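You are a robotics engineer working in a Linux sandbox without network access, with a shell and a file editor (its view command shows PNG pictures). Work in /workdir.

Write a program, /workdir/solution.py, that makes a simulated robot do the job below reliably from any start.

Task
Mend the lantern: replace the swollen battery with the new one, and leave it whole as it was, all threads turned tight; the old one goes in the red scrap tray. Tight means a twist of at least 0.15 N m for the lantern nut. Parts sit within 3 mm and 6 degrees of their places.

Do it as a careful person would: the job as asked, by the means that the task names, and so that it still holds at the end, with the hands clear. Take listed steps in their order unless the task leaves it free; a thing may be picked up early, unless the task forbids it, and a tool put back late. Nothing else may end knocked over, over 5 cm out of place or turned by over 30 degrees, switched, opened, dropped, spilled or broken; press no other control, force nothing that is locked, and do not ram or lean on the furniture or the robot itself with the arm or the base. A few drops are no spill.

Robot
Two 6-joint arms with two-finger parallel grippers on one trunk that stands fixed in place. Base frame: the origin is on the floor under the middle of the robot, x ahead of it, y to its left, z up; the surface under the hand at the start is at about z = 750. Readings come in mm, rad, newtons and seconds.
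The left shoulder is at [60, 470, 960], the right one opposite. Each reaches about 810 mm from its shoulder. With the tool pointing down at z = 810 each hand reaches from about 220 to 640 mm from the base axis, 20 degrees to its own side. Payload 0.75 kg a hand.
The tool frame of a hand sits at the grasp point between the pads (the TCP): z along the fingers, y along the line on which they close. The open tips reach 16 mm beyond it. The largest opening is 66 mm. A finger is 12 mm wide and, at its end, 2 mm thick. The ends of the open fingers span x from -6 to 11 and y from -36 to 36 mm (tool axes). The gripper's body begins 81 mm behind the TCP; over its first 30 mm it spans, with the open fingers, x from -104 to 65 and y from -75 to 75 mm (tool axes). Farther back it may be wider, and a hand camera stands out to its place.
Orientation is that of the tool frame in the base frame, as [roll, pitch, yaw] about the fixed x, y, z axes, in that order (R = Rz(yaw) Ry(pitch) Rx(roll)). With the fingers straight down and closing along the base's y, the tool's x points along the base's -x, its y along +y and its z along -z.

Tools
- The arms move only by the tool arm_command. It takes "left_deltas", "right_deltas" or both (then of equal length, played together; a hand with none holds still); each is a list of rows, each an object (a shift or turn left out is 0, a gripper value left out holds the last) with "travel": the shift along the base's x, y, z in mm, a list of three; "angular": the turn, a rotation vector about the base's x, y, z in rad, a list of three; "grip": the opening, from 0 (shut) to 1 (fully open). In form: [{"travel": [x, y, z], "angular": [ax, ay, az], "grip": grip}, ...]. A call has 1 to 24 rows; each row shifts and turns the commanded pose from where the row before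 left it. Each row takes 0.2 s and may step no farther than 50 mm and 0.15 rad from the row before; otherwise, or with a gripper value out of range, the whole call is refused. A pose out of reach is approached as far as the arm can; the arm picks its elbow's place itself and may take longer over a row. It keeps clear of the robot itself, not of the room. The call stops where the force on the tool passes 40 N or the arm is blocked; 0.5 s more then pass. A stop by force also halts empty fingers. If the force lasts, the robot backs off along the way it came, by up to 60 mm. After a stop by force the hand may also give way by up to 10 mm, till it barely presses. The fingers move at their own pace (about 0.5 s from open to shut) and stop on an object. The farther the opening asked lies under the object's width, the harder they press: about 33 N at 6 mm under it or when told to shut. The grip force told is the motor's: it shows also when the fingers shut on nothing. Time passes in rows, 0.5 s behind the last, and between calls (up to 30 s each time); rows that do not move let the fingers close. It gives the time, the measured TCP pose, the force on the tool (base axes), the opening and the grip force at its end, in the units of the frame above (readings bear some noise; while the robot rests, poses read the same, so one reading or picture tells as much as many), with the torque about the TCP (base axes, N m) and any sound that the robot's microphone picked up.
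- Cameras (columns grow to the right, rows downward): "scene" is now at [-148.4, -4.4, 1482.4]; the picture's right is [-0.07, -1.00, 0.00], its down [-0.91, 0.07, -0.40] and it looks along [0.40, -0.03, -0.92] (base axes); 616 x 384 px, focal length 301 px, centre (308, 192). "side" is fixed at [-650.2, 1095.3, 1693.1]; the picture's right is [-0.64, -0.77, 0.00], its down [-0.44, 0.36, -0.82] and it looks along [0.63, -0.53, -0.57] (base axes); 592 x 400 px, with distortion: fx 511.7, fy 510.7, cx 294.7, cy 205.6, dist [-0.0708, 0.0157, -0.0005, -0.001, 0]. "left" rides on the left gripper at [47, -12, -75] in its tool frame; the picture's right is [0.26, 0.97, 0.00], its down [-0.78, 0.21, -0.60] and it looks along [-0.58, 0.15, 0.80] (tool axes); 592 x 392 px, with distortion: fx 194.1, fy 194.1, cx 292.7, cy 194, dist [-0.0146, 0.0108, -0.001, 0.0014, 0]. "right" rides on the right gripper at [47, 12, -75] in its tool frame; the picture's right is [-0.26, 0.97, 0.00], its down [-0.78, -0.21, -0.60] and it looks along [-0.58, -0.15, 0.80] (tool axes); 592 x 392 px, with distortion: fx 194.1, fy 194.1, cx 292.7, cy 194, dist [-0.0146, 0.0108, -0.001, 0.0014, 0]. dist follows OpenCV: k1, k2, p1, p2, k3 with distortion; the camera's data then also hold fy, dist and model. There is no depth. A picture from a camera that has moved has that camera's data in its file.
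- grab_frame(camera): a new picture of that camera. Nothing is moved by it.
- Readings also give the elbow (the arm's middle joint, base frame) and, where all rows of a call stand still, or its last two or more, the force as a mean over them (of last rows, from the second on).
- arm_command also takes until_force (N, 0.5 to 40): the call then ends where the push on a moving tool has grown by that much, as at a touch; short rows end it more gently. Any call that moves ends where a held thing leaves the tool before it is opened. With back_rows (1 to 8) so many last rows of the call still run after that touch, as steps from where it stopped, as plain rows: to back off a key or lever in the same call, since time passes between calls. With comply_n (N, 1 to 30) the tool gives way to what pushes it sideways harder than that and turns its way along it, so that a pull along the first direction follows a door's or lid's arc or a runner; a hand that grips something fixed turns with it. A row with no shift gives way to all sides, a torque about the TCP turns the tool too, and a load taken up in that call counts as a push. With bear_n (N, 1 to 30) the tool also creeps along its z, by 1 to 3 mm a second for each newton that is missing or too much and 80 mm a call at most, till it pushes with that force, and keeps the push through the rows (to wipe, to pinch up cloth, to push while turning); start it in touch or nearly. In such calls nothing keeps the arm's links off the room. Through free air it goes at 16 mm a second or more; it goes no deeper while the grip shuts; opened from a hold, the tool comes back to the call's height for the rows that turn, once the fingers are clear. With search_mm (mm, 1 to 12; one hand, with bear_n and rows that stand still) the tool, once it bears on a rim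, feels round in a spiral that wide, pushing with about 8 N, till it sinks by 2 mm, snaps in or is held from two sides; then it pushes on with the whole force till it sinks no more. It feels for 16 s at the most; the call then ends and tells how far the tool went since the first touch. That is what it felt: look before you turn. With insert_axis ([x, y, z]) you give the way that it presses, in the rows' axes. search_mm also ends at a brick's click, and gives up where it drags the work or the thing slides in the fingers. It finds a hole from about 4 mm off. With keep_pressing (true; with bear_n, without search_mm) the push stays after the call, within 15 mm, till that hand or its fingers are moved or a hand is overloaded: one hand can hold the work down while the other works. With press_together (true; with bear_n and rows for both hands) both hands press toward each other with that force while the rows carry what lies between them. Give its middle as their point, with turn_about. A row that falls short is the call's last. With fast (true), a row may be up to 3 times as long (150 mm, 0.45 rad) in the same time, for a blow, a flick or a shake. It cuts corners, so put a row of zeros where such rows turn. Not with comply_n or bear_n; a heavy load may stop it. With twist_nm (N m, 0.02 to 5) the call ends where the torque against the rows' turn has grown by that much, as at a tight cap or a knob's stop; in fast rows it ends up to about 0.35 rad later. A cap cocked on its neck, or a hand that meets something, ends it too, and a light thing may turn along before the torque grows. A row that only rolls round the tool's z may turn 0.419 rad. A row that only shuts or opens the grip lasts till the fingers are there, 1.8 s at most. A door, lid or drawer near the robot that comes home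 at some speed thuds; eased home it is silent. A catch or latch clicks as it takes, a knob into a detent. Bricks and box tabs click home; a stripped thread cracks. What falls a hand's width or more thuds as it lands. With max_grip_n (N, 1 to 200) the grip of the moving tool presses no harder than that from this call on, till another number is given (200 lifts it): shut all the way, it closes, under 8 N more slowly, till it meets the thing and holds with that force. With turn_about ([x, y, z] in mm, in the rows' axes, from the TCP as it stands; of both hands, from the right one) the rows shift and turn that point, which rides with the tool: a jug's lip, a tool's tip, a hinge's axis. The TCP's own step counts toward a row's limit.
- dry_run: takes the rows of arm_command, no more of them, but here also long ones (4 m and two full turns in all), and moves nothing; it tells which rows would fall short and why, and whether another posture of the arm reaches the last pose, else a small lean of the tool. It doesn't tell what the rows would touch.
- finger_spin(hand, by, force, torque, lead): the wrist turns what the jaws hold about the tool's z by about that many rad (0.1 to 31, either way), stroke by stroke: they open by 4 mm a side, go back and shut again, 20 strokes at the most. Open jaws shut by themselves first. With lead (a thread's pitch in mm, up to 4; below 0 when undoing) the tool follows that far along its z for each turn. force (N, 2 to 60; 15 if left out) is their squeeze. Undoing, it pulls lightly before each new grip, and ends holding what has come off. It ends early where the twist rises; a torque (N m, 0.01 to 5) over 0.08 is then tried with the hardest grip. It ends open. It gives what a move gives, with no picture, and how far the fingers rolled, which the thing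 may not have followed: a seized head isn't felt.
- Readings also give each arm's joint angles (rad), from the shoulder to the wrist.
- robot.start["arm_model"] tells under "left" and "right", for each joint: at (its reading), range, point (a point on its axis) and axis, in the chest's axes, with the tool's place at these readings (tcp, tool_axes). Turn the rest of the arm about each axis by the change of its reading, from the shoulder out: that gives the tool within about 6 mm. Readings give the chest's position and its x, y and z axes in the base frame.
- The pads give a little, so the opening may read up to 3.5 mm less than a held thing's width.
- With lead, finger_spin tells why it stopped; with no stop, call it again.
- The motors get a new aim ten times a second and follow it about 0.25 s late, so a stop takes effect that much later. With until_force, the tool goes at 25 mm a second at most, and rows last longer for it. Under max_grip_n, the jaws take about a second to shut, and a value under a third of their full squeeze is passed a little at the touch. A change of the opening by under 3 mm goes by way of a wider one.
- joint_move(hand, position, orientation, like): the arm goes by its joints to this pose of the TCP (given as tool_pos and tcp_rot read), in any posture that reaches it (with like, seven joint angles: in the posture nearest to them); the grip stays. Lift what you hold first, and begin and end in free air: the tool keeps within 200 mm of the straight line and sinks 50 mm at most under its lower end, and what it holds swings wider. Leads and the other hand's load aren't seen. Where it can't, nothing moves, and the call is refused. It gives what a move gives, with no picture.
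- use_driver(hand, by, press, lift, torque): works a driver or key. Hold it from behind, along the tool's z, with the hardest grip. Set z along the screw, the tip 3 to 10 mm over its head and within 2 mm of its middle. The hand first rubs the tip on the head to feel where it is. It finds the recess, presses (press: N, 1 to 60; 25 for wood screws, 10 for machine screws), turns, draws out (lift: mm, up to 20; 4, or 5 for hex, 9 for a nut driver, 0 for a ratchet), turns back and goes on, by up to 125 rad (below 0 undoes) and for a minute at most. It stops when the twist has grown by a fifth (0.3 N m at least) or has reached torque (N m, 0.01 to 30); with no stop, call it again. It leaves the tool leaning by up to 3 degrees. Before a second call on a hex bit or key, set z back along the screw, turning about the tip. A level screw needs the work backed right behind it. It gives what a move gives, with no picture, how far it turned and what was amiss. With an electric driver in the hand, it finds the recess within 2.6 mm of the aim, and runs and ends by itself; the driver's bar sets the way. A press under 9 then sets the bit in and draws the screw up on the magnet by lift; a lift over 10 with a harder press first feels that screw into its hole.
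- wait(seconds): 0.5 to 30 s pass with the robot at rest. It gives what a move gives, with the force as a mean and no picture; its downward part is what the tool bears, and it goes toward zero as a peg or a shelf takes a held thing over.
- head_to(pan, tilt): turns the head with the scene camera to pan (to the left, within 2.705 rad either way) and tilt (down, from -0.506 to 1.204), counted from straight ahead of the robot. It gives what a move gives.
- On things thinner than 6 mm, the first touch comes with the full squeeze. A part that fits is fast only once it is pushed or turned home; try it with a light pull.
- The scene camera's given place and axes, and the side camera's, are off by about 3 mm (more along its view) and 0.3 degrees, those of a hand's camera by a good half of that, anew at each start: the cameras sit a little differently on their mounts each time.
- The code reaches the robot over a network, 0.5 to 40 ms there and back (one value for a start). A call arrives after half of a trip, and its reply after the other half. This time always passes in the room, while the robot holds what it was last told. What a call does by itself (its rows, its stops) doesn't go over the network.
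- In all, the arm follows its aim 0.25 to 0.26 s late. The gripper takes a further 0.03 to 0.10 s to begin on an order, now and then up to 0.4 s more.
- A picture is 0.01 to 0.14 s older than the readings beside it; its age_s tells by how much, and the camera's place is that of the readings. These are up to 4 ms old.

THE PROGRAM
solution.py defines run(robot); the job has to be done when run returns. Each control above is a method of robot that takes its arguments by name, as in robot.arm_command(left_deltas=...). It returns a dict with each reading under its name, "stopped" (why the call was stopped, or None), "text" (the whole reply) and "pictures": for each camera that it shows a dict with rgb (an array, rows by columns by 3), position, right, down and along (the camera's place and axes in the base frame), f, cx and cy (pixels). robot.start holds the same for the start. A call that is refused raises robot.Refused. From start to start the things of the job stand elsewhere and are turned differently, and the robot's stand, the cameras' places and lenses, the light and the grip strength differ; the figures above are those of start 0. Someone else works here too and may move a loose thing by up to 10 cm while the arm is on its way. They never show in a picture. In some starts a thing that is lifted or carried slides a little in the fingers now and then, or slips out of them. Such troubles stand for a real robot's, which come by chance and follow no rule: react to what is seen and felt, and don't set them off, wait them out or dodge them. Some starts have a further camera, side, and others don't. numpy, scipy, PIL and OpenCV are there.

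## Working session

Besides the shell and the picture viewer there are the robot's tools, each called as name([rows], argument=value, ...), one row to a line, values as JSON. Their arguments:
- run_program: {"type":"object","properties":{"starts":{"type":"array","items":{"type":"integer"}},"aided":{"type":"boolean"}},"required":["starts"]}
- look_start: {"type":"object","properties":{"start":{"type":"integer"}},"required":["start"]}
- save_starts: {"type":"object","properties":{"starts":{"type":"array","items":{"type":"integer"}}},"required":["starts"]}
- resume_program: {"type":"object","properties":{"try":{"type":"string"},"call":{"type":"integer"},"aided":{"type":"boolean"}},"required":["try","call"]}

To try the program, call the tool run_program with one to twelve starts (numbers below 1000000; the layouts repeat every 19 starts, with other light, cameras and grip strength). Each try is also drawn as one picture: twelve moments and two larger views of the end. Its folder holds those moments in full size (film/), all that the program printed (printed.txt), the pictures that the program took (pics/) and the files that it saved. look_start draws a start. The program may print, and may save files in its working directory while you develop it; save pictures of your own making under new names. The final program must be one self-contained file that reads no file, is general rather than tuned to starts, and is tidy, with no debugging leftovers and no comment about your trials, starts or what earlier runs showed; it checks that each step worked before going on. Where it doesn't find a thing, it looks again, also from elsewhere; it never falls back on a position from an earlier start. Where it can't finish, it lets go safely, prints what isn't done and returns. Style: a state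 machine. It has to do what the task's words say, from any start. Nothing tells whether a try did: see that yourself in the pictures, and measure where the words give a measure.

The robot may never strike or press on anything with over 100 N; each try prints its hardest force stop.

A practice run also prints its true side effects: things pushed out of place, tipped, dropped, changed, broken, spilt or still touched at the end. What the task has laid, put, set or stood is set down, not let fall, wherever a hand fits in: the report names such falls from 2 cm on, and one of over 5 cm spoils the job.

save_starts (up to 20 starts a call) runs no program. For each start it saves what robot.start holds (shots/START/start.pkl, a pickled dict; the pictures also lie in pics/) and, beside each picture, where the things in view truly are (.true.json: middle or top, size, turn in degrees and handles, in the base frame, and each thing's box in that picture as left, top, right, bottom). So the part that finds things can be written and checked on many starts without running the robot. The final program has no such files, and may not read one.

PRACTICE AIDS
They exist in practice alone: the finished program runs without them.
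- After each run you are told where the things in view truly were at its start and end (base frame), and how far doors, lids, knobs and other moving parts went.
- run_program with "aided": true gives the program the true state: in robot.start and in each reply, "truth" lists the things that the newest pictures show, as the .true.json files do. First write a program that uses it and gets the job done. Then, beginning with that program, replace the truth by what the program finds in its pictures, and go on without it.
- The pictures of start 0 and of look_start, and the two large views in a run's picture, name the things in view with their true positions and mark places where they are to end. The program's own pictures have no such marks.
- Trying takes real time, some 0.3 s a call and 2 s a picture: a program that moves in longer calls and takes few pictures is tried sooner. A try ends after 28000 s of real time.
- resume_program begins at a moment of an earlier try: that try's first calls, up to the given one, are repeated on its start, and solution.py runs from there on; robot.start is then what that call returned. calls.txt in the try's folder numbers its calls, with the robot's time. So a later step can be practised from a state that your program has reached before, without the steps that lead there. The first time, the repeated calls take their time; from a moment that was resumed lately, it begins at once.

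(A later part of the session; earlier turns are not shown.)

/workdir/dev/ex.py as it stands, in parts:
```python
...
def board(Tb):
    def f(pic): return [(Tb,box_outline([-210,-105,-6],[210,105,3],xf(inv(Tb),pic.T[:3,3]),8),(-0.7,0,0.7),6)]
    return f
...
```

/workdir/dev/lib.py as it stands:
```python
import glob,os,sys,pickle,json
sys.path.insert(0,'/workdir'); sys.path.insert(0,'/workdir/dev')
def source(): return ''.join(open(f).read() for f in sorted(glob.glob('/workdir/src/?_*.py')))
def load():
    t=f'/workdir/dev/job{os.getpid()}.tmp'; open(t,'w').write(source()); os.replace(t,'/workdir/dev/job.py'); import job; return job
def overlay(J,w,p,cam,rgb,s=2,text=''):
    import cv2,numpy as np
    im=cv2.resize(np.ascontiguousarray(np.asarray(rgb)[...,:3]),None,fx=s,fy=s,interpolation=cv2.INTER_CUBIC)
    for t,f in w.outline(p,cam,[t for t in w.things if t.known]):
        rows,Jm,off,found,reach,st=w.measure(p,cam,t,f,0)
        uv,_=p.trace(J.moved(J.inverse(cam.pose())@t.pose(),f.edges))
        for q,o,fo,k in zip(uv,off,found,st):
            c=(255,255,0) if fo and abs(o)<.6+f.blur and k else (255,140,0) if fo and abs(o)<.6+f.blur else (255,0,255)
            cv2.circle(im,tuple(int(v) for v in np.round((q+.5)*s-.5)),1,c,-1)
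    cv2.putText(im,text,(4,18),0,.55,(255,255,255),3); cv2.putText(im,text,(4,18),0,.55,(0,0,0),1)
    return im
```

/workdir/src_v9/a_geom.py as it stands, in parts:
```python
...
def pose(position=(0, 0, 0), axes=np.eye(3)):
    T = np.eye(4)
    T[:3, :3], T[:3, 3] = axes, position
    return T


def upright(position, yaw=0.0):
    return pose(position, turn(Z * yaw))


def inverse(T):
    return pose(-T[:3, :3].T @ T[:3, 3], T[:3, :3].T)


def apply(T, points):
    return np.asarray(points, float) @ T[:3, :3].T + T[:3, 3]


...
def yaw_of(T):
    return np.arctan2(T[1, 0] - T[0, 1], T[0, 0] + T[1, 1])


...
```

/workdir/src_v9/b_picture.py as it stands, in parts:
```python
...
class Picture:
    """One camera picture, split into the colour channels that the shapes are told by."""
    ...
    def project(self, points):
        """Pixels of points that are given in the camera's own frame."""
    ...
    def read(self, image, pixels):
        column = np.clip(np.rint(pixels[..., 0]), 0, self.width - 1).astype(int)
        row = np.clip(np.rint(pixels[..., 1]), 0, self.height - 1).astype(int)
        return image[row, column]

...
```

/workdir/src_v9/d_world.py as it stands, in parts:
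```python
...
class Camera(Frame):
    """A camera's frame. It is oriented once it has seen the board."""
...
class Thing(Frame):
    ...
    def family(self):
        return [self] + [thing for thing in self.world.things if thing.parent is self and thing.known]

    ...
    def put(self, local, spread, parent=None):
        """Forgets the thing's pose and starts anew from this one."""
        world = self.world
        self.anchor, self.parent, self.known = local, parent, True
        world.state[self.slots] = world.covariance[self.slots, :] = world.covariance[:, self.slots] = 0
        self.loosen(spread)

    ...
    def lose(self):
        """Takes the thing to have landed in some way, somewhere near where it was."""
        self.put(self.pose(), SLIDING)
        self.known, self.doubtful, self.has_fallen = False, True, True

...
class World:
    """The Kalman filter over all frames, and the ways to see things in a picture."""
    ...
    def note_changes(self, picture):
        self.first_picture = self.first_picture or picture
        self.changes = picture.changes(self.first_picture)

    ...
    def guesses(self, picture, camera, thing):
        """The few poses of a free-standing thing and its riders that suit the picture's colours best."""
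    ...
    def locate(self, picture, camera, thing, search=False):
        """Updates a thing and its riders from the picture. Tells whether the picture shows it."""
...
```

View /workdir/runs/034_start311/film.png

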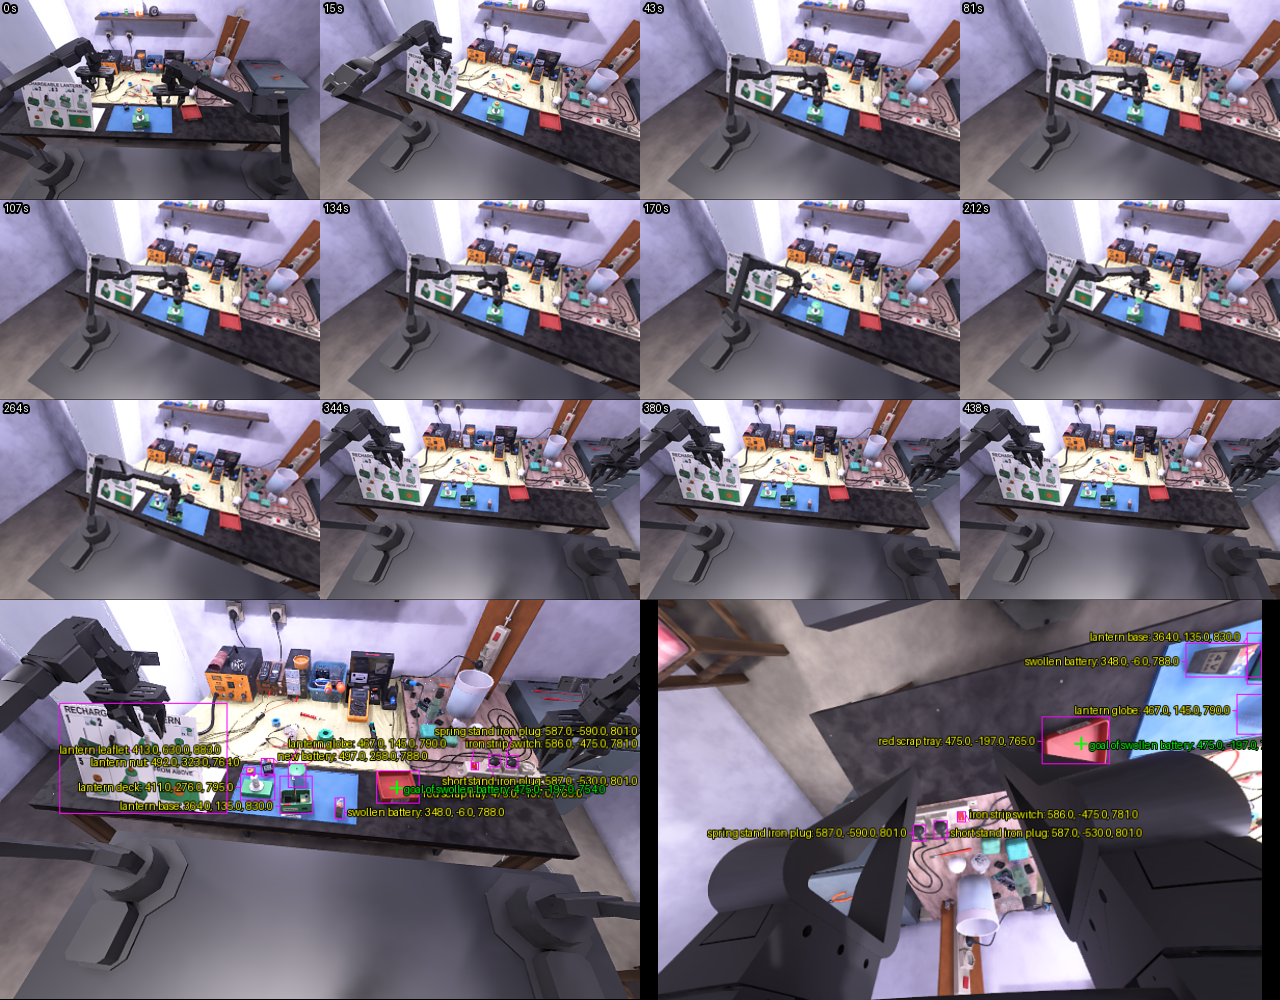

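```bash
cd /workdir/runs/034_start311; ls; ls pics | grep png | tail -32 | tr '\n' ' '; grep -n "grab_frame\|joint_move\|head_to" calls.txt | tail -50 | cut -d: -f2 | tr '\n' ';'; cat pics/$(ls pics | grep json | tail -1); cat /workdir/dev/hooks.py | head -80
```

```text
calls.txt
film
film.png
pics
printed.txt
solution.py
197_left.png 200_left.png 206_left.png 210_left.png 215_left.png 217_left.png 219_left.png 226_left.png 229_left.png 233_left.png 235_left.png 243_left.png 248_left.png 254_right.png 257_right.png 259_right.png 262_right.png 268_right.png 285_scene.png 287_scene.png 289_scene.png 291_scene.png 293_scene.png 295_left.png 303_scene.png 305_left.png 313_scene.png 315_left.png 323_scene.png 325_left.png 333_scene.png 335_left.png 162 225.1 s grab_frame;165 230.5 s grab_frame;168 234.5 s grab_frame;170 236.7 s grab_frame;176 243.7 s grab_frame;180 247.8 s grab_frame;184 253.0 s grab_frame;186 260.4 s grab_frame;188 262.3 s grab_frame;194 269.3 s grab_frame;197 273.2 s grab_frame;200 280.1 s grab_frame;202 282.6 s grab_frame;210 289.8 s grab_frame;214 293.6 s grab_frame;217 300.9 s joint_move;220 306.1 s grab_frame;222 309.8 s grab_frame;224 312.8 s grab_frame;227 315.3 s grab_frame;233 321.4 s grab_frame;247 341.1 s joint_move;248 342.4 s head_to;249 342.4 s grab_frame;250 343.7 s head_to;251 343.7 s grab_frame;252 345.1 s head_to;253 345.1 s grab_frame;254 362.8 s head_to;255 362.9 s grab_frame;256 365.0 s head_to;257 365.0 s grab_frame;259 372.2 s grab_frame;265 379.0 s joint_move;266 380.0 s head_to;267 380.0 s grab_frame;269 387.1 s grab_frame;275 393.8 s joint_move;276 394.8 s head_to;277 394.8 s grab_frame;279 401.9 s grab_frame;285 408.6 s joint_move;286 409.6 s head_to;287 409.6 s grab_frame;289 416.8 s grab_frame;295 423.6 s joint_move;296 424.6 s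 head_to;297 424.6 s grab_frame;299 431.5 s grab_frame;305 438.3 s joint_move;{"position": [403.7, 258.9, 1165.1], "right": [-0.6639, 0.7443, -0.0719], "down": [0.4603, 0.4826, 0.7452], "along": [0.5894, 0.4616, -0.6629], "f": 194.1, "cx": 292.7, "cy": 194.0, "fy": 194.1, "dist": [-0.0146, 0.0108, -0.001, 0.0014, 0], "model": "radial", "age_s": 0.087}"""development hooks: logging, overlays, checkpoints"""
import pickle,os,sys,time,traceback,io
import numpy as np, cv2
from lib import overlay
np.set_printoptions(linewidth=200,suppress=True,precision=1)
class Proxy:
    def __init__(s,robot,n=0,log=None): s._r=robot; s.n=n; s.start=robot.start; s.Refused=robot.Refused; s.truth={}; s.t=0; s.rgb=None; s.last=None; s.f=log; s.limit=9999; s.keys=set()
    def __getattr__(s,k):
        f=getattr(s._r,k)
        def call(**kw):
            s.n+=1; r=f(**kw); s.t=r.get('time',s.t)
            if k=='grab_frame':
                s.truth={t['name']:t for t in r.get('truth',[])}; s.rgb=r['pictures'][kw['camera']]['rgb']; s.pic=r['pictures'][kw['camera']]
            else:
                s.last=r
                for side in ('left','right'):
                    rows=kw.get(side+'_deltas')
                    if rows:
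                        tr=sum(np.array(x.get('travel',[0,0,0]),float) for x in rows); an=sum(np.array(x.get('angular',[0,0,0]),float) for x in rows)
                        with open('raw.txt','a') as o: print(f"#{s.n} {side[0]} n{len(rows)} d{tr} a{(an*1000).round()} -> {r[side+'_tool_pos']} j{(np.array(r[side+'_joint angles'])[[0,1,3,4,5,6]]*1000).round().astype(int)} g{r[side+'_finger_gap']} F{r[side+'_force']} T{r[side+'_wrist_torque'][2]}",'SHORT '+r['text'][:200] if 'short' in r['text'] or 'reach' in r['text'] else '',file=o)
            if s.n>=s.limit: raise SystemExit
            for key in r:
                if key not in s.keys: s.keys.add(key); print('   KEY',key,file=open('keys.txt','a'))
            for l in str(r.get('text','')).splitlines():
                if any(w in l.lower() for w in ('sound','crack','thud','click','microphone','heard')): print(f'   #{s.n} {k} STOP/SOUND TEXT',l[:200],file=s.f,flush=True)
            if r.get('stopped') or r.get('sound'): print(f'   #{s.n} {k} STOP/SOUND',r.get('stopped'),r.get('sound'),file=s.f,flush=True)
            return r
        return call
def install(J,robot,resume=None,first=None,verbose=True,images=True,limit=9999,drops=None,chance=0,moves=None,slipped=None):
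    shapes={n:getattr(J,n) for n in 'BOARD TRAY BASE DECK GLOBE NUT NEW OLD'.split()}
    log=open('log.txt','w'); px=Proxy(robot,log=log); px.limit=limit
    def say(*a): print(f'#{px.n} t{px.t:.0f}',*a,file=log,flush=True)
    class P(pickle.Pickler):
        def persistent_id(s,o):
            if o is px: return 'robot'
            for n,v in shapes.items():
                if o is v: return n
    class U(pickle.Unpickler):
        def persistent_load(s,i): return px if i=='robot' else shapes[i]
        def find_class(s,m,n): return getattr(J,n) if hasattr(J,n) and m in('job','solution','__main__',J.__name__) else super().find_class(m,n)
    def desc(T): return f"{T[:3,3]} y{np.degrees(J.yaw_of(T)):.1f} t{np.degrees(np.arccos(min(1,abs(T[2,2])))):.1f}"
    def tell(job,things):
        out=[]
        for t in things:
            tr=px.truth.get({'repair board':'blue repair board','scrap tray':'red scrap tray'}.get(t.name,t.name)); T=t.pose()
            if not tr or 'centre' not in tr: out.append(t.name.split()[-1][:5]+'?'); continue
            h=dict(base=74.5,deck=39,globe=34,nut=8,battery=32,board=-1.5,tray=15)[t.name.split()[-1]]
            per=t.shape.period; d=np.degrees(J.wrap((J.yaw_of(T)-np.radians(tr['yaw']))*2*np.pi/per)*per/2/np.pi) if per else 0
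            out.append(f"{t.name.split()[-1][:5] if 'batt' not in t.name else t.name[:3]}{J.apply(T,[0,0,h])-tr['centre']}{d:.0f}"+(f" tilt{tr['tilt']}/{np.degrees(np.arccos(min(1,T[2,2]))):.0f}" if tr['tilt'] or T[2,2]<.9995 else ''))
        return ' '.join(out)
    def wrap_(cls,name,after):
        f=getattr(cls,name)
        def g(s,*a,**k):
            t0=time.process_time(); r=f(s,*a,**k); after(s,r,time.process_time()-t0,*a,**k); return r
        g.__name__=name; setattr(cls,name,g)
    def uncovered(job,arm):
        p=J.Picture(px.pic)
        for h in J.finger_hulls(arm.gap) if arm else (): p.cover(J.apply(J.inverse(arm.camera.local()),h))
        return p
    def seen(job,r,dt,*a,**k):
        arm=a[0] if isinstance(a[0],J.Arm) else None
        say('  look',arm.side[0]+' '+desc(arm.pose()@J.pose(axes=J.DOWN))+f' g{arm.gap}' if arm else 'head',f'{dt:.1f}s |',tell(job,r))
        with open('views.pkl','ab') as o: pickle.dump(dict(n=px.n,cam=job.view[1].pose(),pic={k:v for k,v in px.pic.items() if k!='rgb'},jpg=cv2.imencode('.png',np.asarray(px.rgb))[1],things={t.name:t.pose() for t in job.world.things if t.known},truth=px.truth,tool=arm and arm.pose(),gap=arm and arm.gap),o)
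        if images:
            os.makedirs('ov',exist_ok=True); cv2.imwrite(f'ov/{px.n:04d}.jpg',overlay(J,job.world,uncovered(job,arm),job.view[1],px.rgb,2,f'{px.n}')[...,::-1],[1,88])
    wrap_(J.Hands,'look',seen); wrap_(J.Hands,'gaze',seen)
    def lined(arm,r,dt,goal,*a,**k):
        T=arm.pose()
        if verbose: say('    line',arm.side[0],goal[:3,3],'err',T[:3,3]-goal[:3,3],(J.turn_of(T@J.inverse(goal))*1000).round(),'F',px.last[arm.side+'_force'])
    wrap_(J.Arm,'line',lined)
    wrap_(J.Arm,'grip',lambda arm,r,dt,g: say('    grip',g,'->',arm.gap))
    wrap_(J.Planner,'move',lambda s,r,dt,th,*a,**k: say('  plan',th.name,r and (r.arm.side,f'lean {np.arcsin(r.hold[2,0]):.2f}',desc(J.pose_of(r.place))),f'{dt:.1f}s'))
    wrap_(J.Hands,'lower',lambda s,r,dt,arm,g,a,b,*c: say(f'  lower {a:.1f}..{b:.1f} -> {r:.1f}'))
    wrap_(J.Job,'turn_nut',lambda s,r,dt,arm,*a,**k: say('  turn',np.round(a,2).tolist(),f'thread {s.thread:.2f} nutz {(J.inverse(s.world.base.pose())@s.world.nut.pose())[2,3]:.1f} yaw {np.degrees(J.yaw_of(s.world.base.pose())):.1f} gap {arm.gap} tq',r))
    wrap_(J.Job,'inch_nut',lambda s,r,dt,*a: say('  firm',round(r,2),np.round(s.firm_twists,2).tolist()))
    wrap_(J.Job,'shift_lantern',lambda s,r,dt,*a: say('  SHIFTED',a,'offset',s.offset,'spare',s.spare_reach(s.nearer_arm())))
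    wrap_(J.Job,'lost_yaw',lambda s,r,dt: say(f'  lost yaw {r:.2f}'))
    wrap_(J.Job,'pull_nut',lambda s,r,dt,arm: say('  pull: in hand',bool(arm.load)))
    wrap_(J.World,'find_leaflet',lambda s,r,dt,*a: say('  leaflet',r))
    f1=J.World.locate
```

```bash
cd /workdir/runs/034_start311/pics; python - <<'E'
import cv2,numpy as np
def L(n,s=1): 
    im=cv2.imread(n); im=cv2.resize(im,(592,392)); cv2.putText(im,n,(5,20),0,.6,(0,255,255),2); return im
a=[L(n) for n in '248_left.png 254_right.png 257_right.png 259_right.png 262_right.png 268_right.png'.split()]
cv2.imwrite('/workdir/dev/v/a.png',np.vstack([np.hstack(a[:3]),np.hstack(a[3:])]))
im=cv2.imread('285_scene.png'); c=cv2.resize(im[130:260,200:440],None,fx=5,fy=5,interpolation=cv2.INTER_CUBIC)
cv2.imwrite('/workdir/dev/v/b.png',np.hstack([c,cv2.resize(cv2.imread('295_left.png'),None,fx=650/392,fy=650/392)[:650]]))
E
```

```text
(no output)
```

View /workdir/dev/v/a.png

```text
The path /workdir/dev/v/a.png does not exist. Please provide a valid path.
```

View /workdir/dev/v/b.png

```text
The path /workdir/dev/v/b.png does not exist. Please provide a valid path.
```

```bash
ls -d /workdir/v /workdir/dev/v; cd /workdir/runs/034_start311/pics; python - <<'E'
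import cv2,numpy as np
def L(n,s=1): 
    im=cv2.imread(n); im=cv2.resize(im,(592,392)); cv2.putText(im,n,(5,20),0,.6,(0,255,255),2); return im
a=[L(n) for n in '248_left.png 254_right.png 257_right.png 259_right.png 262_right.png 268_right.png'.split()]
cv2.imwrite('/workdir/v/a.png',np.vstack([np.hstack(a[:3]),np.hstack(a[3:])]))
im=cv2.imread('285_scene.png'); c=cv2.resize(im[130:260,200:440],None,fx=5,fy=5,interpolation=cv2.INTER_CUBIC)
cv2.imwrite('/workdir/v/b.png',np.hstack([c,cv2.resize(cv2.imread('295_left.png'),None,fx=650/392,fy=650/392)[:650]]))
E
```

```text
/workdir/vls: cannot access '/workdir/dev/v': No such file or directory
```

View /workdir/v/a.png

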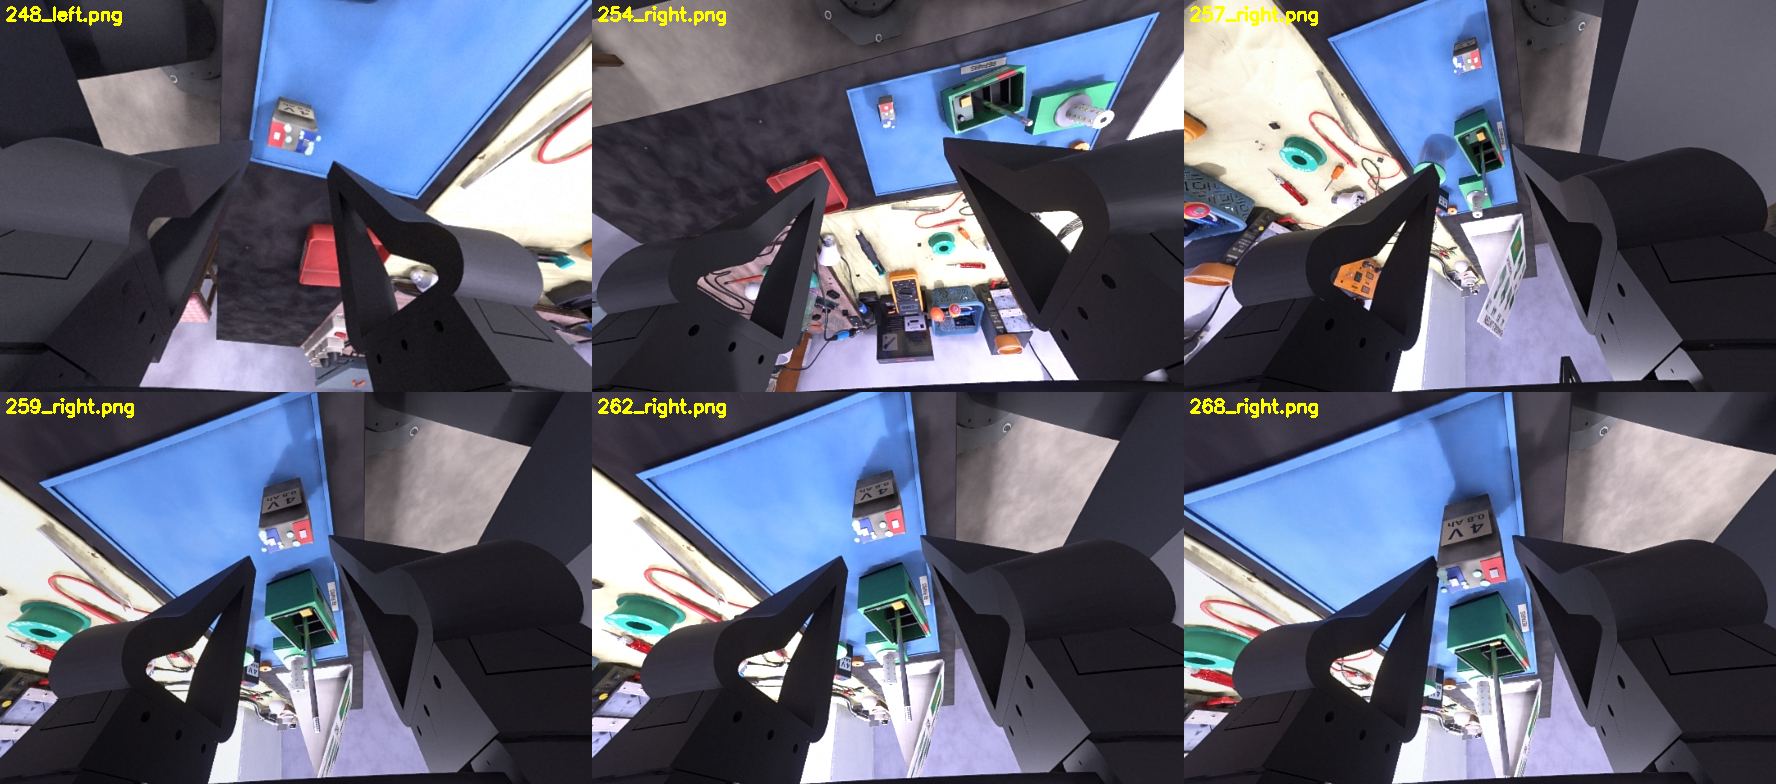

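View /workdir/v/b.png

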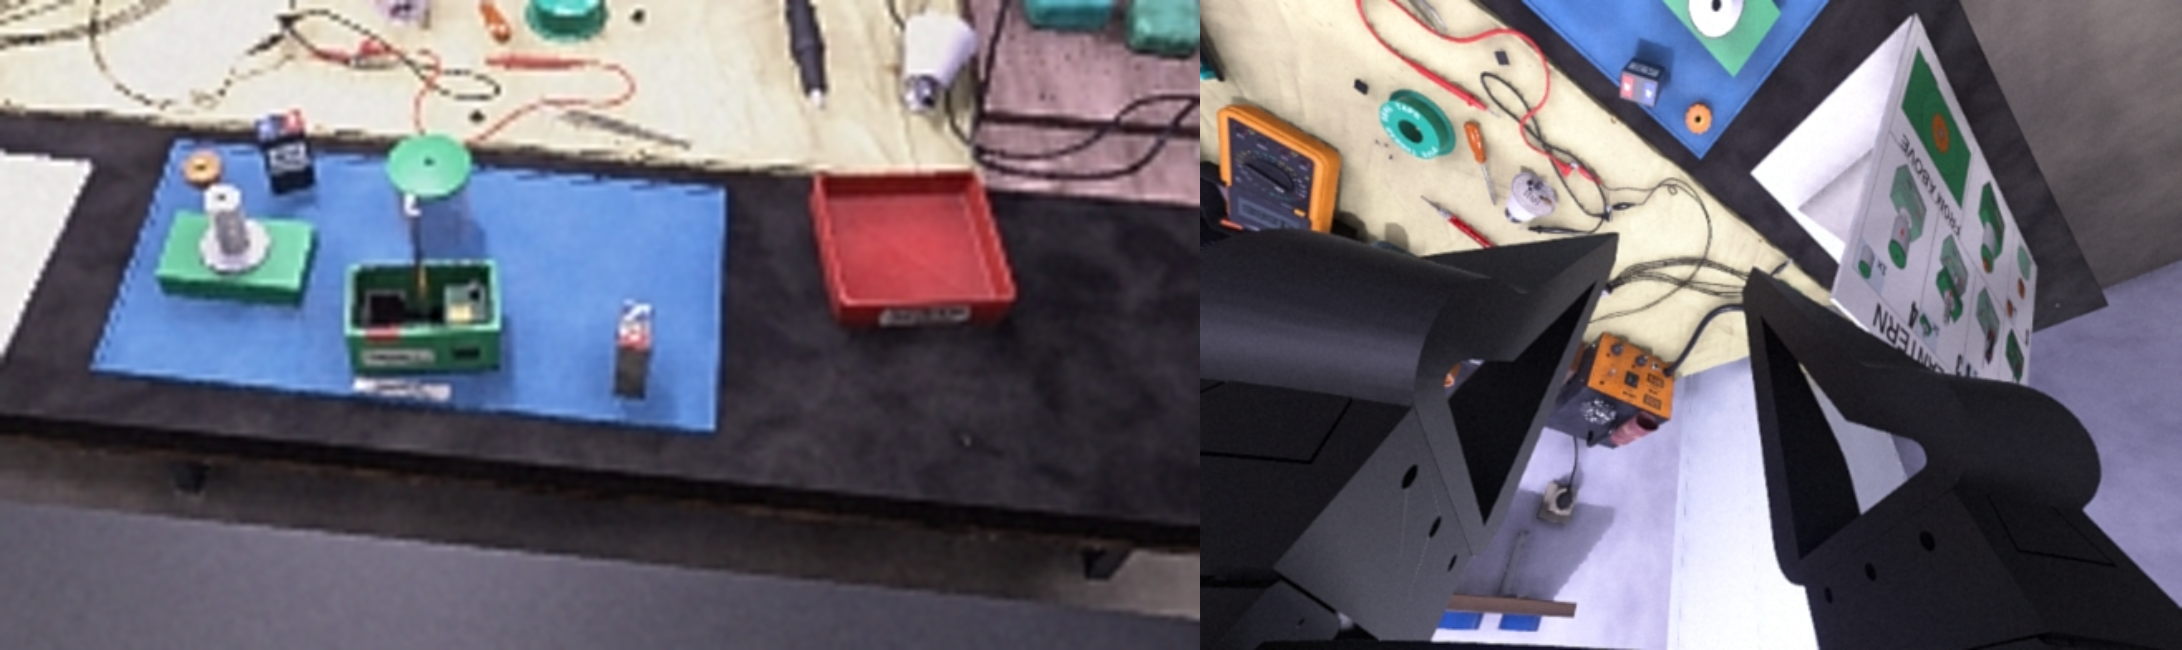

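```bash
cd /workdir/dev; cat lib.py | head -60; cat ck.py; cat ed.py; cat mk.py; cat mkl.py; sed -n 80,140p hooks.py; ls /workdir/runs/034_start311/pics | grep scene.png
```

```text
import glob,os,sys,pickle,json
sys.path.insert(0,'/workdir'); sys.path.insert(0,'/workdir/dev')
def source(): return ''.join(open(f).read() for f in sorted(glob.glob('/workdir/src/?_*.py')))
def load():
    t=f'/workdir/dev/job{os.getpid()}.tmp'; open(t,'w').write(source()); os.replace(t,'/workdir/dev/job.py'); import job; return job
def overlay(J,w,p,cam,rgb,s=2,text=''):
    import cv2,numpy as np
    im=cv2.resize(np.ascontiguousarray(np.asarray(rgb)[...,:3]),None,fx=s,fy=s,interpolation=cv2.INTER_CUBIC)
    for t,f in w.outline(p,cam,[t for t in w.things if t.known]):
        rows,Jm,off,found,reach,st=w.measure(p,cam,t,f,0)
        uv,_=p.trace(J.moved(J.inverse(cam.pose())@t.pose(),f.edges))
        for q,o,fo,k in zip(uv,off,found,st):
            c=(255,255,0) if fo and abs(o)<.6+f.blur and k else (255,140,0) if fo and abs(o)<.6+f.blur else (255,0,255)
            cv2.circle(im,tuple(int(v) for v in np.round((q+.5)*s-.5)),1,c,-1)
    cv2.putText(im,text,(4,18),0,.55,(255,255,255),3); cv2.putText(im,text,(4,18),0,.55,(0,0,0),1)
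    return im
import pickle,glob
from lib import load
J=load()
def ck(run,name):
    shapes={n:getattr(J,n) for n in 'BOARD TRAY BASE DECK GLOBE NUT NEW OLD'.split()}
    class U(pickle.Unpickler):
        def persistent_load(s,i): return None if i=='robot' else shapes[i]
        def find_class(s,m,n): return getattr(J,n) if hasattr(J,n) and m in('job','solution','__main__',J.__name__) else super().find_class(m,n)
    return U(open(sorted(glob.glob(f'/workdir/runs/{run}/ck_*{name}*.pkl'))[0],'rb')).load()[2]
import os
os.chdir('/workdir/src')
def sub(f,a,b,n=1):
    import glob
    f=glob.glob(f+'_*.py')[0]; s=open(f).read(); assert s.count(a)>=1,(f,a); assert n==0 or s.count(a)==n,(f,a,s.count(a)); open(f,'w').write(s.replace(a,b))
def between(f,a,b,new):
    import glob
    f=glob.glob(f+'_*.py')[0]; s=open(f).read(); i=s.index(a); j=s.index(b,i+1) if b else len(s); open(f,'w').write(s[:i]+new+s[j:])
import sys
from lib import *
load()
extra=sys.argv[1] if len(sys.argv)>1 else ''
open('/workdir/solution.py','w').write(f'''import sys
sys.path.insert(0,'/workdir/dev')
import job as J, hooks
def run(robot):
    hooks.install(J,robot,{extra}).run()
''')
"""mkl.py start=dict(...) ... : hook options for each start of the next (aided) batch, told apart by layout"""
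import sys,shutil
from lib import *
load()
from lay import truth
opts={}
for a in sys.argv[1:]:
    s,o=a.split('=',1); T=truth(int(s)%19); opts[tuple(T['lantern nut']['centre'][:2])+tuple(T['new battery']['centre'][:2])]=o
open('/workdir/solution.py','w').write(f'''import sys,glob,os
sys.path.insert(0,'/workdir/dev')
import job as J, hooks, numpy as np
OPTS={opts!r}
def run(robot):
    T={{t['name']:t for t in robot.start['truth']}}
    def far(k): return sum(np.linalg.norm(np.array(T[n]['centre'][:2])-k[i:i+2]) for n,i in (('lantern nut',0),('new battery',2)) if n in T and 'centre' in T[n])
    k=min(OPTS,key=far); opt=OPTS[k] if far(k)<15 else 'dict()'
    print(opt,far(k))
    hooks.install(J,robot,**eval(opt)).run()
''')
    f1=J.World.locate
    def loc(w,p,c,t,search=False):
        d=t.doubtful; r=f1(w,p,c,t,search)
        if t.doubtful and not d: say('  DOUBT',t.name)
        return r
    J.World.locate=loc
    wrap_(J.Hands,'seat',lambda s,r,dt,arm,pl,*a: say('  seated' if r else '  NOT SEATED',arm.load.name,(arm.load.pose()-J.pose_of(pl))[:3,3],f'{np.degrees(J.yaw_of(arm.load.pose()@J.inverse(J.pose_of(pl)))):.1f}'))
    def truly(t):
        tr=px.truth.get(t.name); return tr and (tr.get('centre'),'yaw',tr.get('yaw'),'tilt',tr.get('tilt'))
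    wrap_(J.Job,'retrieve',lambda s,r,dt,t: say('RETRIEVED',t.name,t.parent and t.parent.name,J.apply(t.pose(),[0,0,32 if 'batt' in t.name else 0]),'axis',(t.pose()[:3,2]*100).round(),'truly',truly(t)))
    wrap_(J.Hands,'peer',lambda s,r,dt,t,*a: say('  peer',t.name,r and (t.local()[:3,3],round(J.yaw_of(t.local()),2)),'truly',truly(t)))
    wrap_(J.World,'fills_tray',lambda s,r,dt,*a: say('  tray filled',r))
    f0=J.Job.recover
    def rec(s):
        say('RECOVER')
        try: f0(s)
        except Exception as e: say('SETBACK recover',repr(e)); raise
    J.Job.recover=rec
    import inspect,re
    src=inspect.getsource(J.Job) if J.__name__=='job' else None
    states=re.findall(r'def (\w+)\(self\)',src[src.index('# States'):src.index('# Parts')]) if src else []
    for name in set(states):
        def mk(name,f):
            def g(s):
                say('STATE',name); v=s.view; s.view=None; st=s.state; s.state=None
                with open(f'ck_{px.n:04d}_{name}.pkl','wb') as o: P(o).dump((px.n,name,s))
                s.view=v; s.state=st
                for th,dx,dy,dyaw in px.moves.pop(name,[]):
                    if th=='first_yaw': s.first_yaw+=dyaw; continue
                    th=getattr(s.world,th); th.anchor=J.nudged(th.anchor,np.array([0,0,dyaw,dx,dy,0.])); say('PRACTICE MOVE',th.name)
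                try: return f(s)
                except Exception as e: say('SETBACK',name,repr(e)); raise
            g.__name__=name; return g
        if callable(getattr(J.Job,name,None)): setattr(J.Job,name,mk(name,getattr(J.Job,name)))
    # practice troubles: drops={'new':[(lift,kick),..]} lets a thing go during its next lifts; moves={'state':[(thing,dx,dy,dyaw)]} shifts the belief
    rng=np.random.default_rng(int(abs(robot.start['right_force'][0]*1000+robot.start['right_tool_pos'][0]*10))); drops={k:list(v) for k,v in (drops or {}).items()}; armed={}; count=[0]
    send0=J.Arm.send
    def send(arm,rows):
        t=arm.load
        if not t: armed.pop(arm.side,None); return send0(arm,rows)
        key=[k for k in 'nut globe deck new old'.split() if getattr(t.world,k) is t][0]
        if arm.side not in armed:
            plan=drops[key].pop(0) if drops.get(key) else (rng.uniform(20,110),rng.uniform(0,12)) if rng.random()<chance and count[0]<3 else None
            armed[arm.side]=plan and (arm.reading[2,3]+plan[0],plan[1],plan[0],*(plan[2:] or (70,0)))
        plan=armed[arm.side]
        if plan:
            z=arm.reading[2,3]+np.cumsum([r.get('travel',[0,0,0])[2] for r in rows]); far=np.cumsum([np.hypot(*r.get('travel',[0,0,0])[:2]) for r in rows])
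            k=np.flatnonzero((z>plan[0]+12)|(far>plan[3]))
            if len(k):
                k=k[0]; armed[arm.side]=None; count[0]+=1; a=rng.uniform(0,7); over=t.world.base.known and J.apart(t.pose(),t.world.base.pose())<40 and far[k]<plan[3]
                kick=np.array([np.cos(a),np.sin(a),0])*plan[1]*(not over)
                rest=rows[k+1:]; rows=[dict(r) for r in rows[:k+1]]; rows[k]['travel']=(rows[k].get('travel',0*kick)+kick).tolist(); opening=dict(grip=min(1,(arm.gap+(12 if plan[4] else 7))/66)); rows[k].update({} if plan[4] else opening)
                for r in rest[::-1]: arm.command=J.pose(arm.command[:3,3]-r.get('travel',[0,0,0]),J.turn(-np.array(r.get('angular',[0,0,0]),float))@arm.command[:3,:3])
                arm.command=J.shifted(arm.command,kick)
                if plan[4]:
                    v=arm.command[:3,1]*plan[4]/5; rows+=[dict(angular=v.tolist())]*5+[J.STILL,opening,J.STILL,dict(travel=[0,0,40])]; arm.command=J.pose(arm.command[:3,3]+J.Z*40,J.turn(5*v)@arm.command[:3,:3])
                send0(arm,rows+[J.STILL,J.STILL]); send0(arm,[dict(grip=0)])
                say('PRACTICE DROP',key,f'lift {arm.reading[2,3]-plan[0]+plan[2]:.0f} far {far[k]:.0f}'); raise J.Setback('practice drop')
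        return send0(arm,rows)
    if drops or chance: J.Arm.send=send
    px.moves=moves or {}
000_scene.png
009_scene.png
012_scene.png
285_scene.png
287_scene.png
289_scene.png
291_scene.png
293_scene.png
303_scene.png
313_scene.png
323_scene.png
333_scene.png
```

```bash
cd /workdir/dev; cat > t_311.py <<'E'
from lib import *
import numpy as np, cv2, json
J=load(); np.set_printoptions(linewidth=200,suppress=True,precision=2)
D='/workdir/runs/034_start311/pics/'
def pic(n):
    d=json.load(open(D+n+'.json')); d['rgb']=cv2.imread(D+n+'.png')[...,::-1]; return d
w=J.World(); head=J.Camera(w,np.eye(4),[.005]*3+[3,3,4])
for t,h in ((w.deck,50),(w.globe,74),(w.nut,142)): t.put(J.upright(J.Z*h),J.SEATED,w.base)
def gaze(n,*want,first=False):
    p=J.Picture(pic(n)); head.anchor=p.given; seen=[]
    if first: w.note_changes(p)
    for t in w.things:
        if not t.parent and (t.known or t in want) and (head.oriented or t is w.board):
            if w.locate(p,head,t,t in want): seen+=t.family(); head.oriented=True
    print(n,[(t.name,t.pose()[:3,3]) for t in seen]); return p
gaze('009_scene',w.board,w.tray,w.base,w.new,first=True); gaze('012_scene')
for t,xy in ((w.deck,(411,276)),(w.globe,(467,145)),(w.nut,(492,323))): t.put(J.upright((*xy,756),J.yaw_of(w.board.pose())),J.SLIDING*2)
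w.old.put(J.upright((348,-6,776),-1.57),J.SLIDING); w.old.lose()
p=gaze('285_scene',first=True)
print([(t.name,t.doubtful) for t in w.things])
for t,T in ((w.old,J.upright((348,-6,756),-1.57)),(w.new,w.new.pose())):
    px=p.project(J.apply(J.inverse(head.pose())@T,J.CORE)); print(t.name,'tint',p.read(p.tint,px).mean())
print('guesses',[(g[:3,3],g[2,2]) for g in w.guesses(p,head,w.old)])
for n in ('287_scene','289_scene','291_scene','293_scene'):
    p=gaze(n,*([w.old] if n!='287_scene' else []),first=True); print(w.old.known,w.old.pose(),w.old.hint)
E
OMP_NUM_THREADS=1 python t_311.py
```

```text
009_scene [('repair board', array([418.82, 144.46, 756.  ])), ('scrap tray', array([ 470.41, -197.38,  750.  ])), ('lantern base', array([365.36, 133.03, 756.  ])), ('lantern deck', array([365.31, 133.06, 805.99])), ('lantern globe', array([365.38, 133.05, 830.01])), ('lantern nut', array([365.37, 133.02, 898.  ])), ('new battery', array([494.92, 256.26, 756.  ]))]
012_scene [('repair board', array([418.93, 144.62, 756.  ])), ('scrap tray', array([ 471.44, -197.57,  750.  ])), ('lantern base', array([365.6 , 133.15, 756.  ])), ('lantern deck', array([365.55, 133.19, 805.99])), ('lantern globe', array([365.6 , 133.23, 830.  ])), ('lantern nut', array([365.62, 133.14, 898.  ])), ('new battery', array([494.78, 256.38, 756.  ]))]
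285_scene [('repair board', array([419.27, 144.72, 756.  ])), ('scrap tray', array([ 472.39, -197.4 ,  750.  ])), ('lantern base', array([365.4 , 133.24, 756.  ])), ('lantern deck', array([412.13, 275.4 , 756.  ])), ('lantern globe', array([465.74, 144.49, 756.  ])), ('lantern nut', array([491.55, 322.2 , 756.  ])), ('new battery', array([495.18, 256.56, 756.  ]))]
[('repair board', False), ('scrap tray', False), ('lantern base', False), ('lantern deck', False), ('lantern globe', False), ('lantern nut', False), ('new battery', False), ('swollen battery', True)]
swollen battery tint 0.051347595
new battery tint -0.1324695
guesses [(array([347.59,  -8.01, 756.  ]), np.float64(1.0)), (array([326.5,  -5. , 771.6]), np.float64(6.123233995736766e-17)), (array([326.5,  -5. , 771.6]), np.float64(6.123233995736766e-17))]
287_scene [('repair board', array([419.47, 144.66, 756.  ])), ('scrap tray', array([ 472.95, -197.41,  750.  ])), ('lantern base', array([365.28, 133.23, 756.  ])), ('lantern deck', array([412.26, 275.32, 756.  ])), ('lantern globe', array([465.74, 144.58, 756.  ])), ('lantern nut', array([491.53, 322.06, 756.  ])), ('new battery', array([495.41, 256.56, 756.  ]))]
False [[  0.   1.   0. 348.]
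 [ -1.   0.   0.  -6.]
 [  0.   0.   1. 776.]
 [  0.   0.   0.   1.]] None
289_scene [('repair board', array([419.65, 144.61, 756.  ])), ('scrap tray', array([ 473.36, -197.45,  750.  ])), ('lantern base', array([365.21, 133.21, 756.  ])), ('lantern deck', array([412.36, 275.3 , 756.  ])), ('lantern globe', array([465.82, 144.6 , 756.  ])), ('lantern nut', array([491.51, 321.99, 756.  ])), ('new battery', array([495.59, 256.57, 756.  ]))]
False [[  0.   1.   0. 348.]
 [ -1.   0.   0.  -6.]
 [  0.   0.   1. 776.]
 [  0.   0.   0.   1.]] [337.5  -7.5 818. ]
291_scene [('repair board', array([419.49, 144.58, 756.  ])), ('scrap tray', array([ 473.52, -197.46,  750.  ])), ('lantern base', array([364.87, 133.22, 756.  ])), ('lantern deck', array([412.06, 275.29, 756.  ])), ('lantern globe', array([465.65, 144.67, 756.  ])), ('lantern nut', array([491.18, 321.99, 756.  ])), ('new battery', array([495.39, 256.63, 756.  ])), ('swollen battery', array([454.43, 295.45, 756.  ]))]
True [[ -0.93   0.35  -0.   454.43]
 [ -0.35  -0.93  -0.   295.45]
 [ -0.     0.     1.   756.  ]
 [  0.     0.     0.     1.  ]] [334.91  -4.49 818.  ]
293_scene [('repair board', array([419.58, 144.46, 756.  ])), ('scrap tray', array([ 473.79, -197.61,  750.  ])), ('lantern base', array([364.82, 133.13, 756.  ])), ('lantern deck', array([412.08, 275.21, 756.  ])), ('lantern globe', array([465.71, 144.6 , 756.  ])), ('lantern nut', array([491.08, 321.82, 756.  ])), ('new battery', array([495.49, 256.54, 756.  ])), ('swollen battery', array([454.53, 295.68, 756.  ]))]
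True [[ -0.93   0.37  -0.   454.53]
 [ -0.37  -0.93  -0.   295.68]
 [ -0.     0.     1.   756.  ]
 [  0.     0.     0.     1.  ]] None
```

```bash
cd /workdir/dev; cat >> t_311.py <<'E'
im=overlay(J,w,p,head,pic('293_scene')['rgb'],7)
cv2.imwrite('/workdir/v/a.png',im[135*7:230*7,205*7:360*7,::-1])
w.old.put(J.upright((348,-6,776),-1.57),J.SLIDING); w.old.lose()
f=w.fit
def fit(*a):
    r=f(*a); print('   fit',w.old.pose()[:3,3],w.old.pose()[2,2].round(1),r); return r
w.fit=fit
p=J.Picture(pic('289_scene')); print(w.locate(p,head,w.old,True))
w.old.put(J.upright((348,-6,776),-1.57),J.SLIDING); w.old.lose()
p=J.Picture(pic('291_scene')); print(w.locate(p,head,w.old,True))
E
OMP_NUM_THREADS=1 python t_311.py | tail -16
```

```text
 [ -0.     0.     1.   756.  ]
 [  0.     0.     0.     1.  ]] [334.91  -4.49 818.  ]
293_scene [('repair board', array([419.58, 144.46, 756.  ])), ('scrap tray', array([ 473.79, -197.61,  750.  ])), ('lantern base', array([364.82, 133.13, 756.  ])), ('lantern deck', array([412.08, 275.21, 756.  ])), ('lantern globe', array([465.71, 144.6 , 756.  ])), ('lantern nut', array([491.08, 321.82, 756.  ])), ('new battery', array([495.49, 256.54, 756.  ])), ('swollen battery', array([454.53, 295.68, 756.  ]))]
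True [[ -0.93   0.37  -0.   454.53]
 [ -0.37  -0.93  -0.   295.68]
 [ -0.     0.     1.   756.  ]
 [  0.     0.     0.     1.  ]] None
   fit [345.    -5.63 756.  ] 1.0 (np.float64(0.8333333333333334), 24)
   fit [326.92  -5.5  771.69] -0.0 (np.float64(0.8333333333333334), 12)
   fit [326.73  -5.72 771.63] -0.0 (np.float64(0.5833333333333334), 12)
   fit [455.15 297.62 756.  ] 1.0 (np.float64(0.725), 40)
False
   fit [345.02  -5.68 756.  ] 1.0 (np.float64(0.8333333333333334), 24)
   fit [327.03  -5.65 771.72] -0.0 (np.float64(0.8333333333333334), 12)
   fit [326.88  -5.87 771.66] -0.0 (np.float64(0.5833333333333334), 12)
False
```

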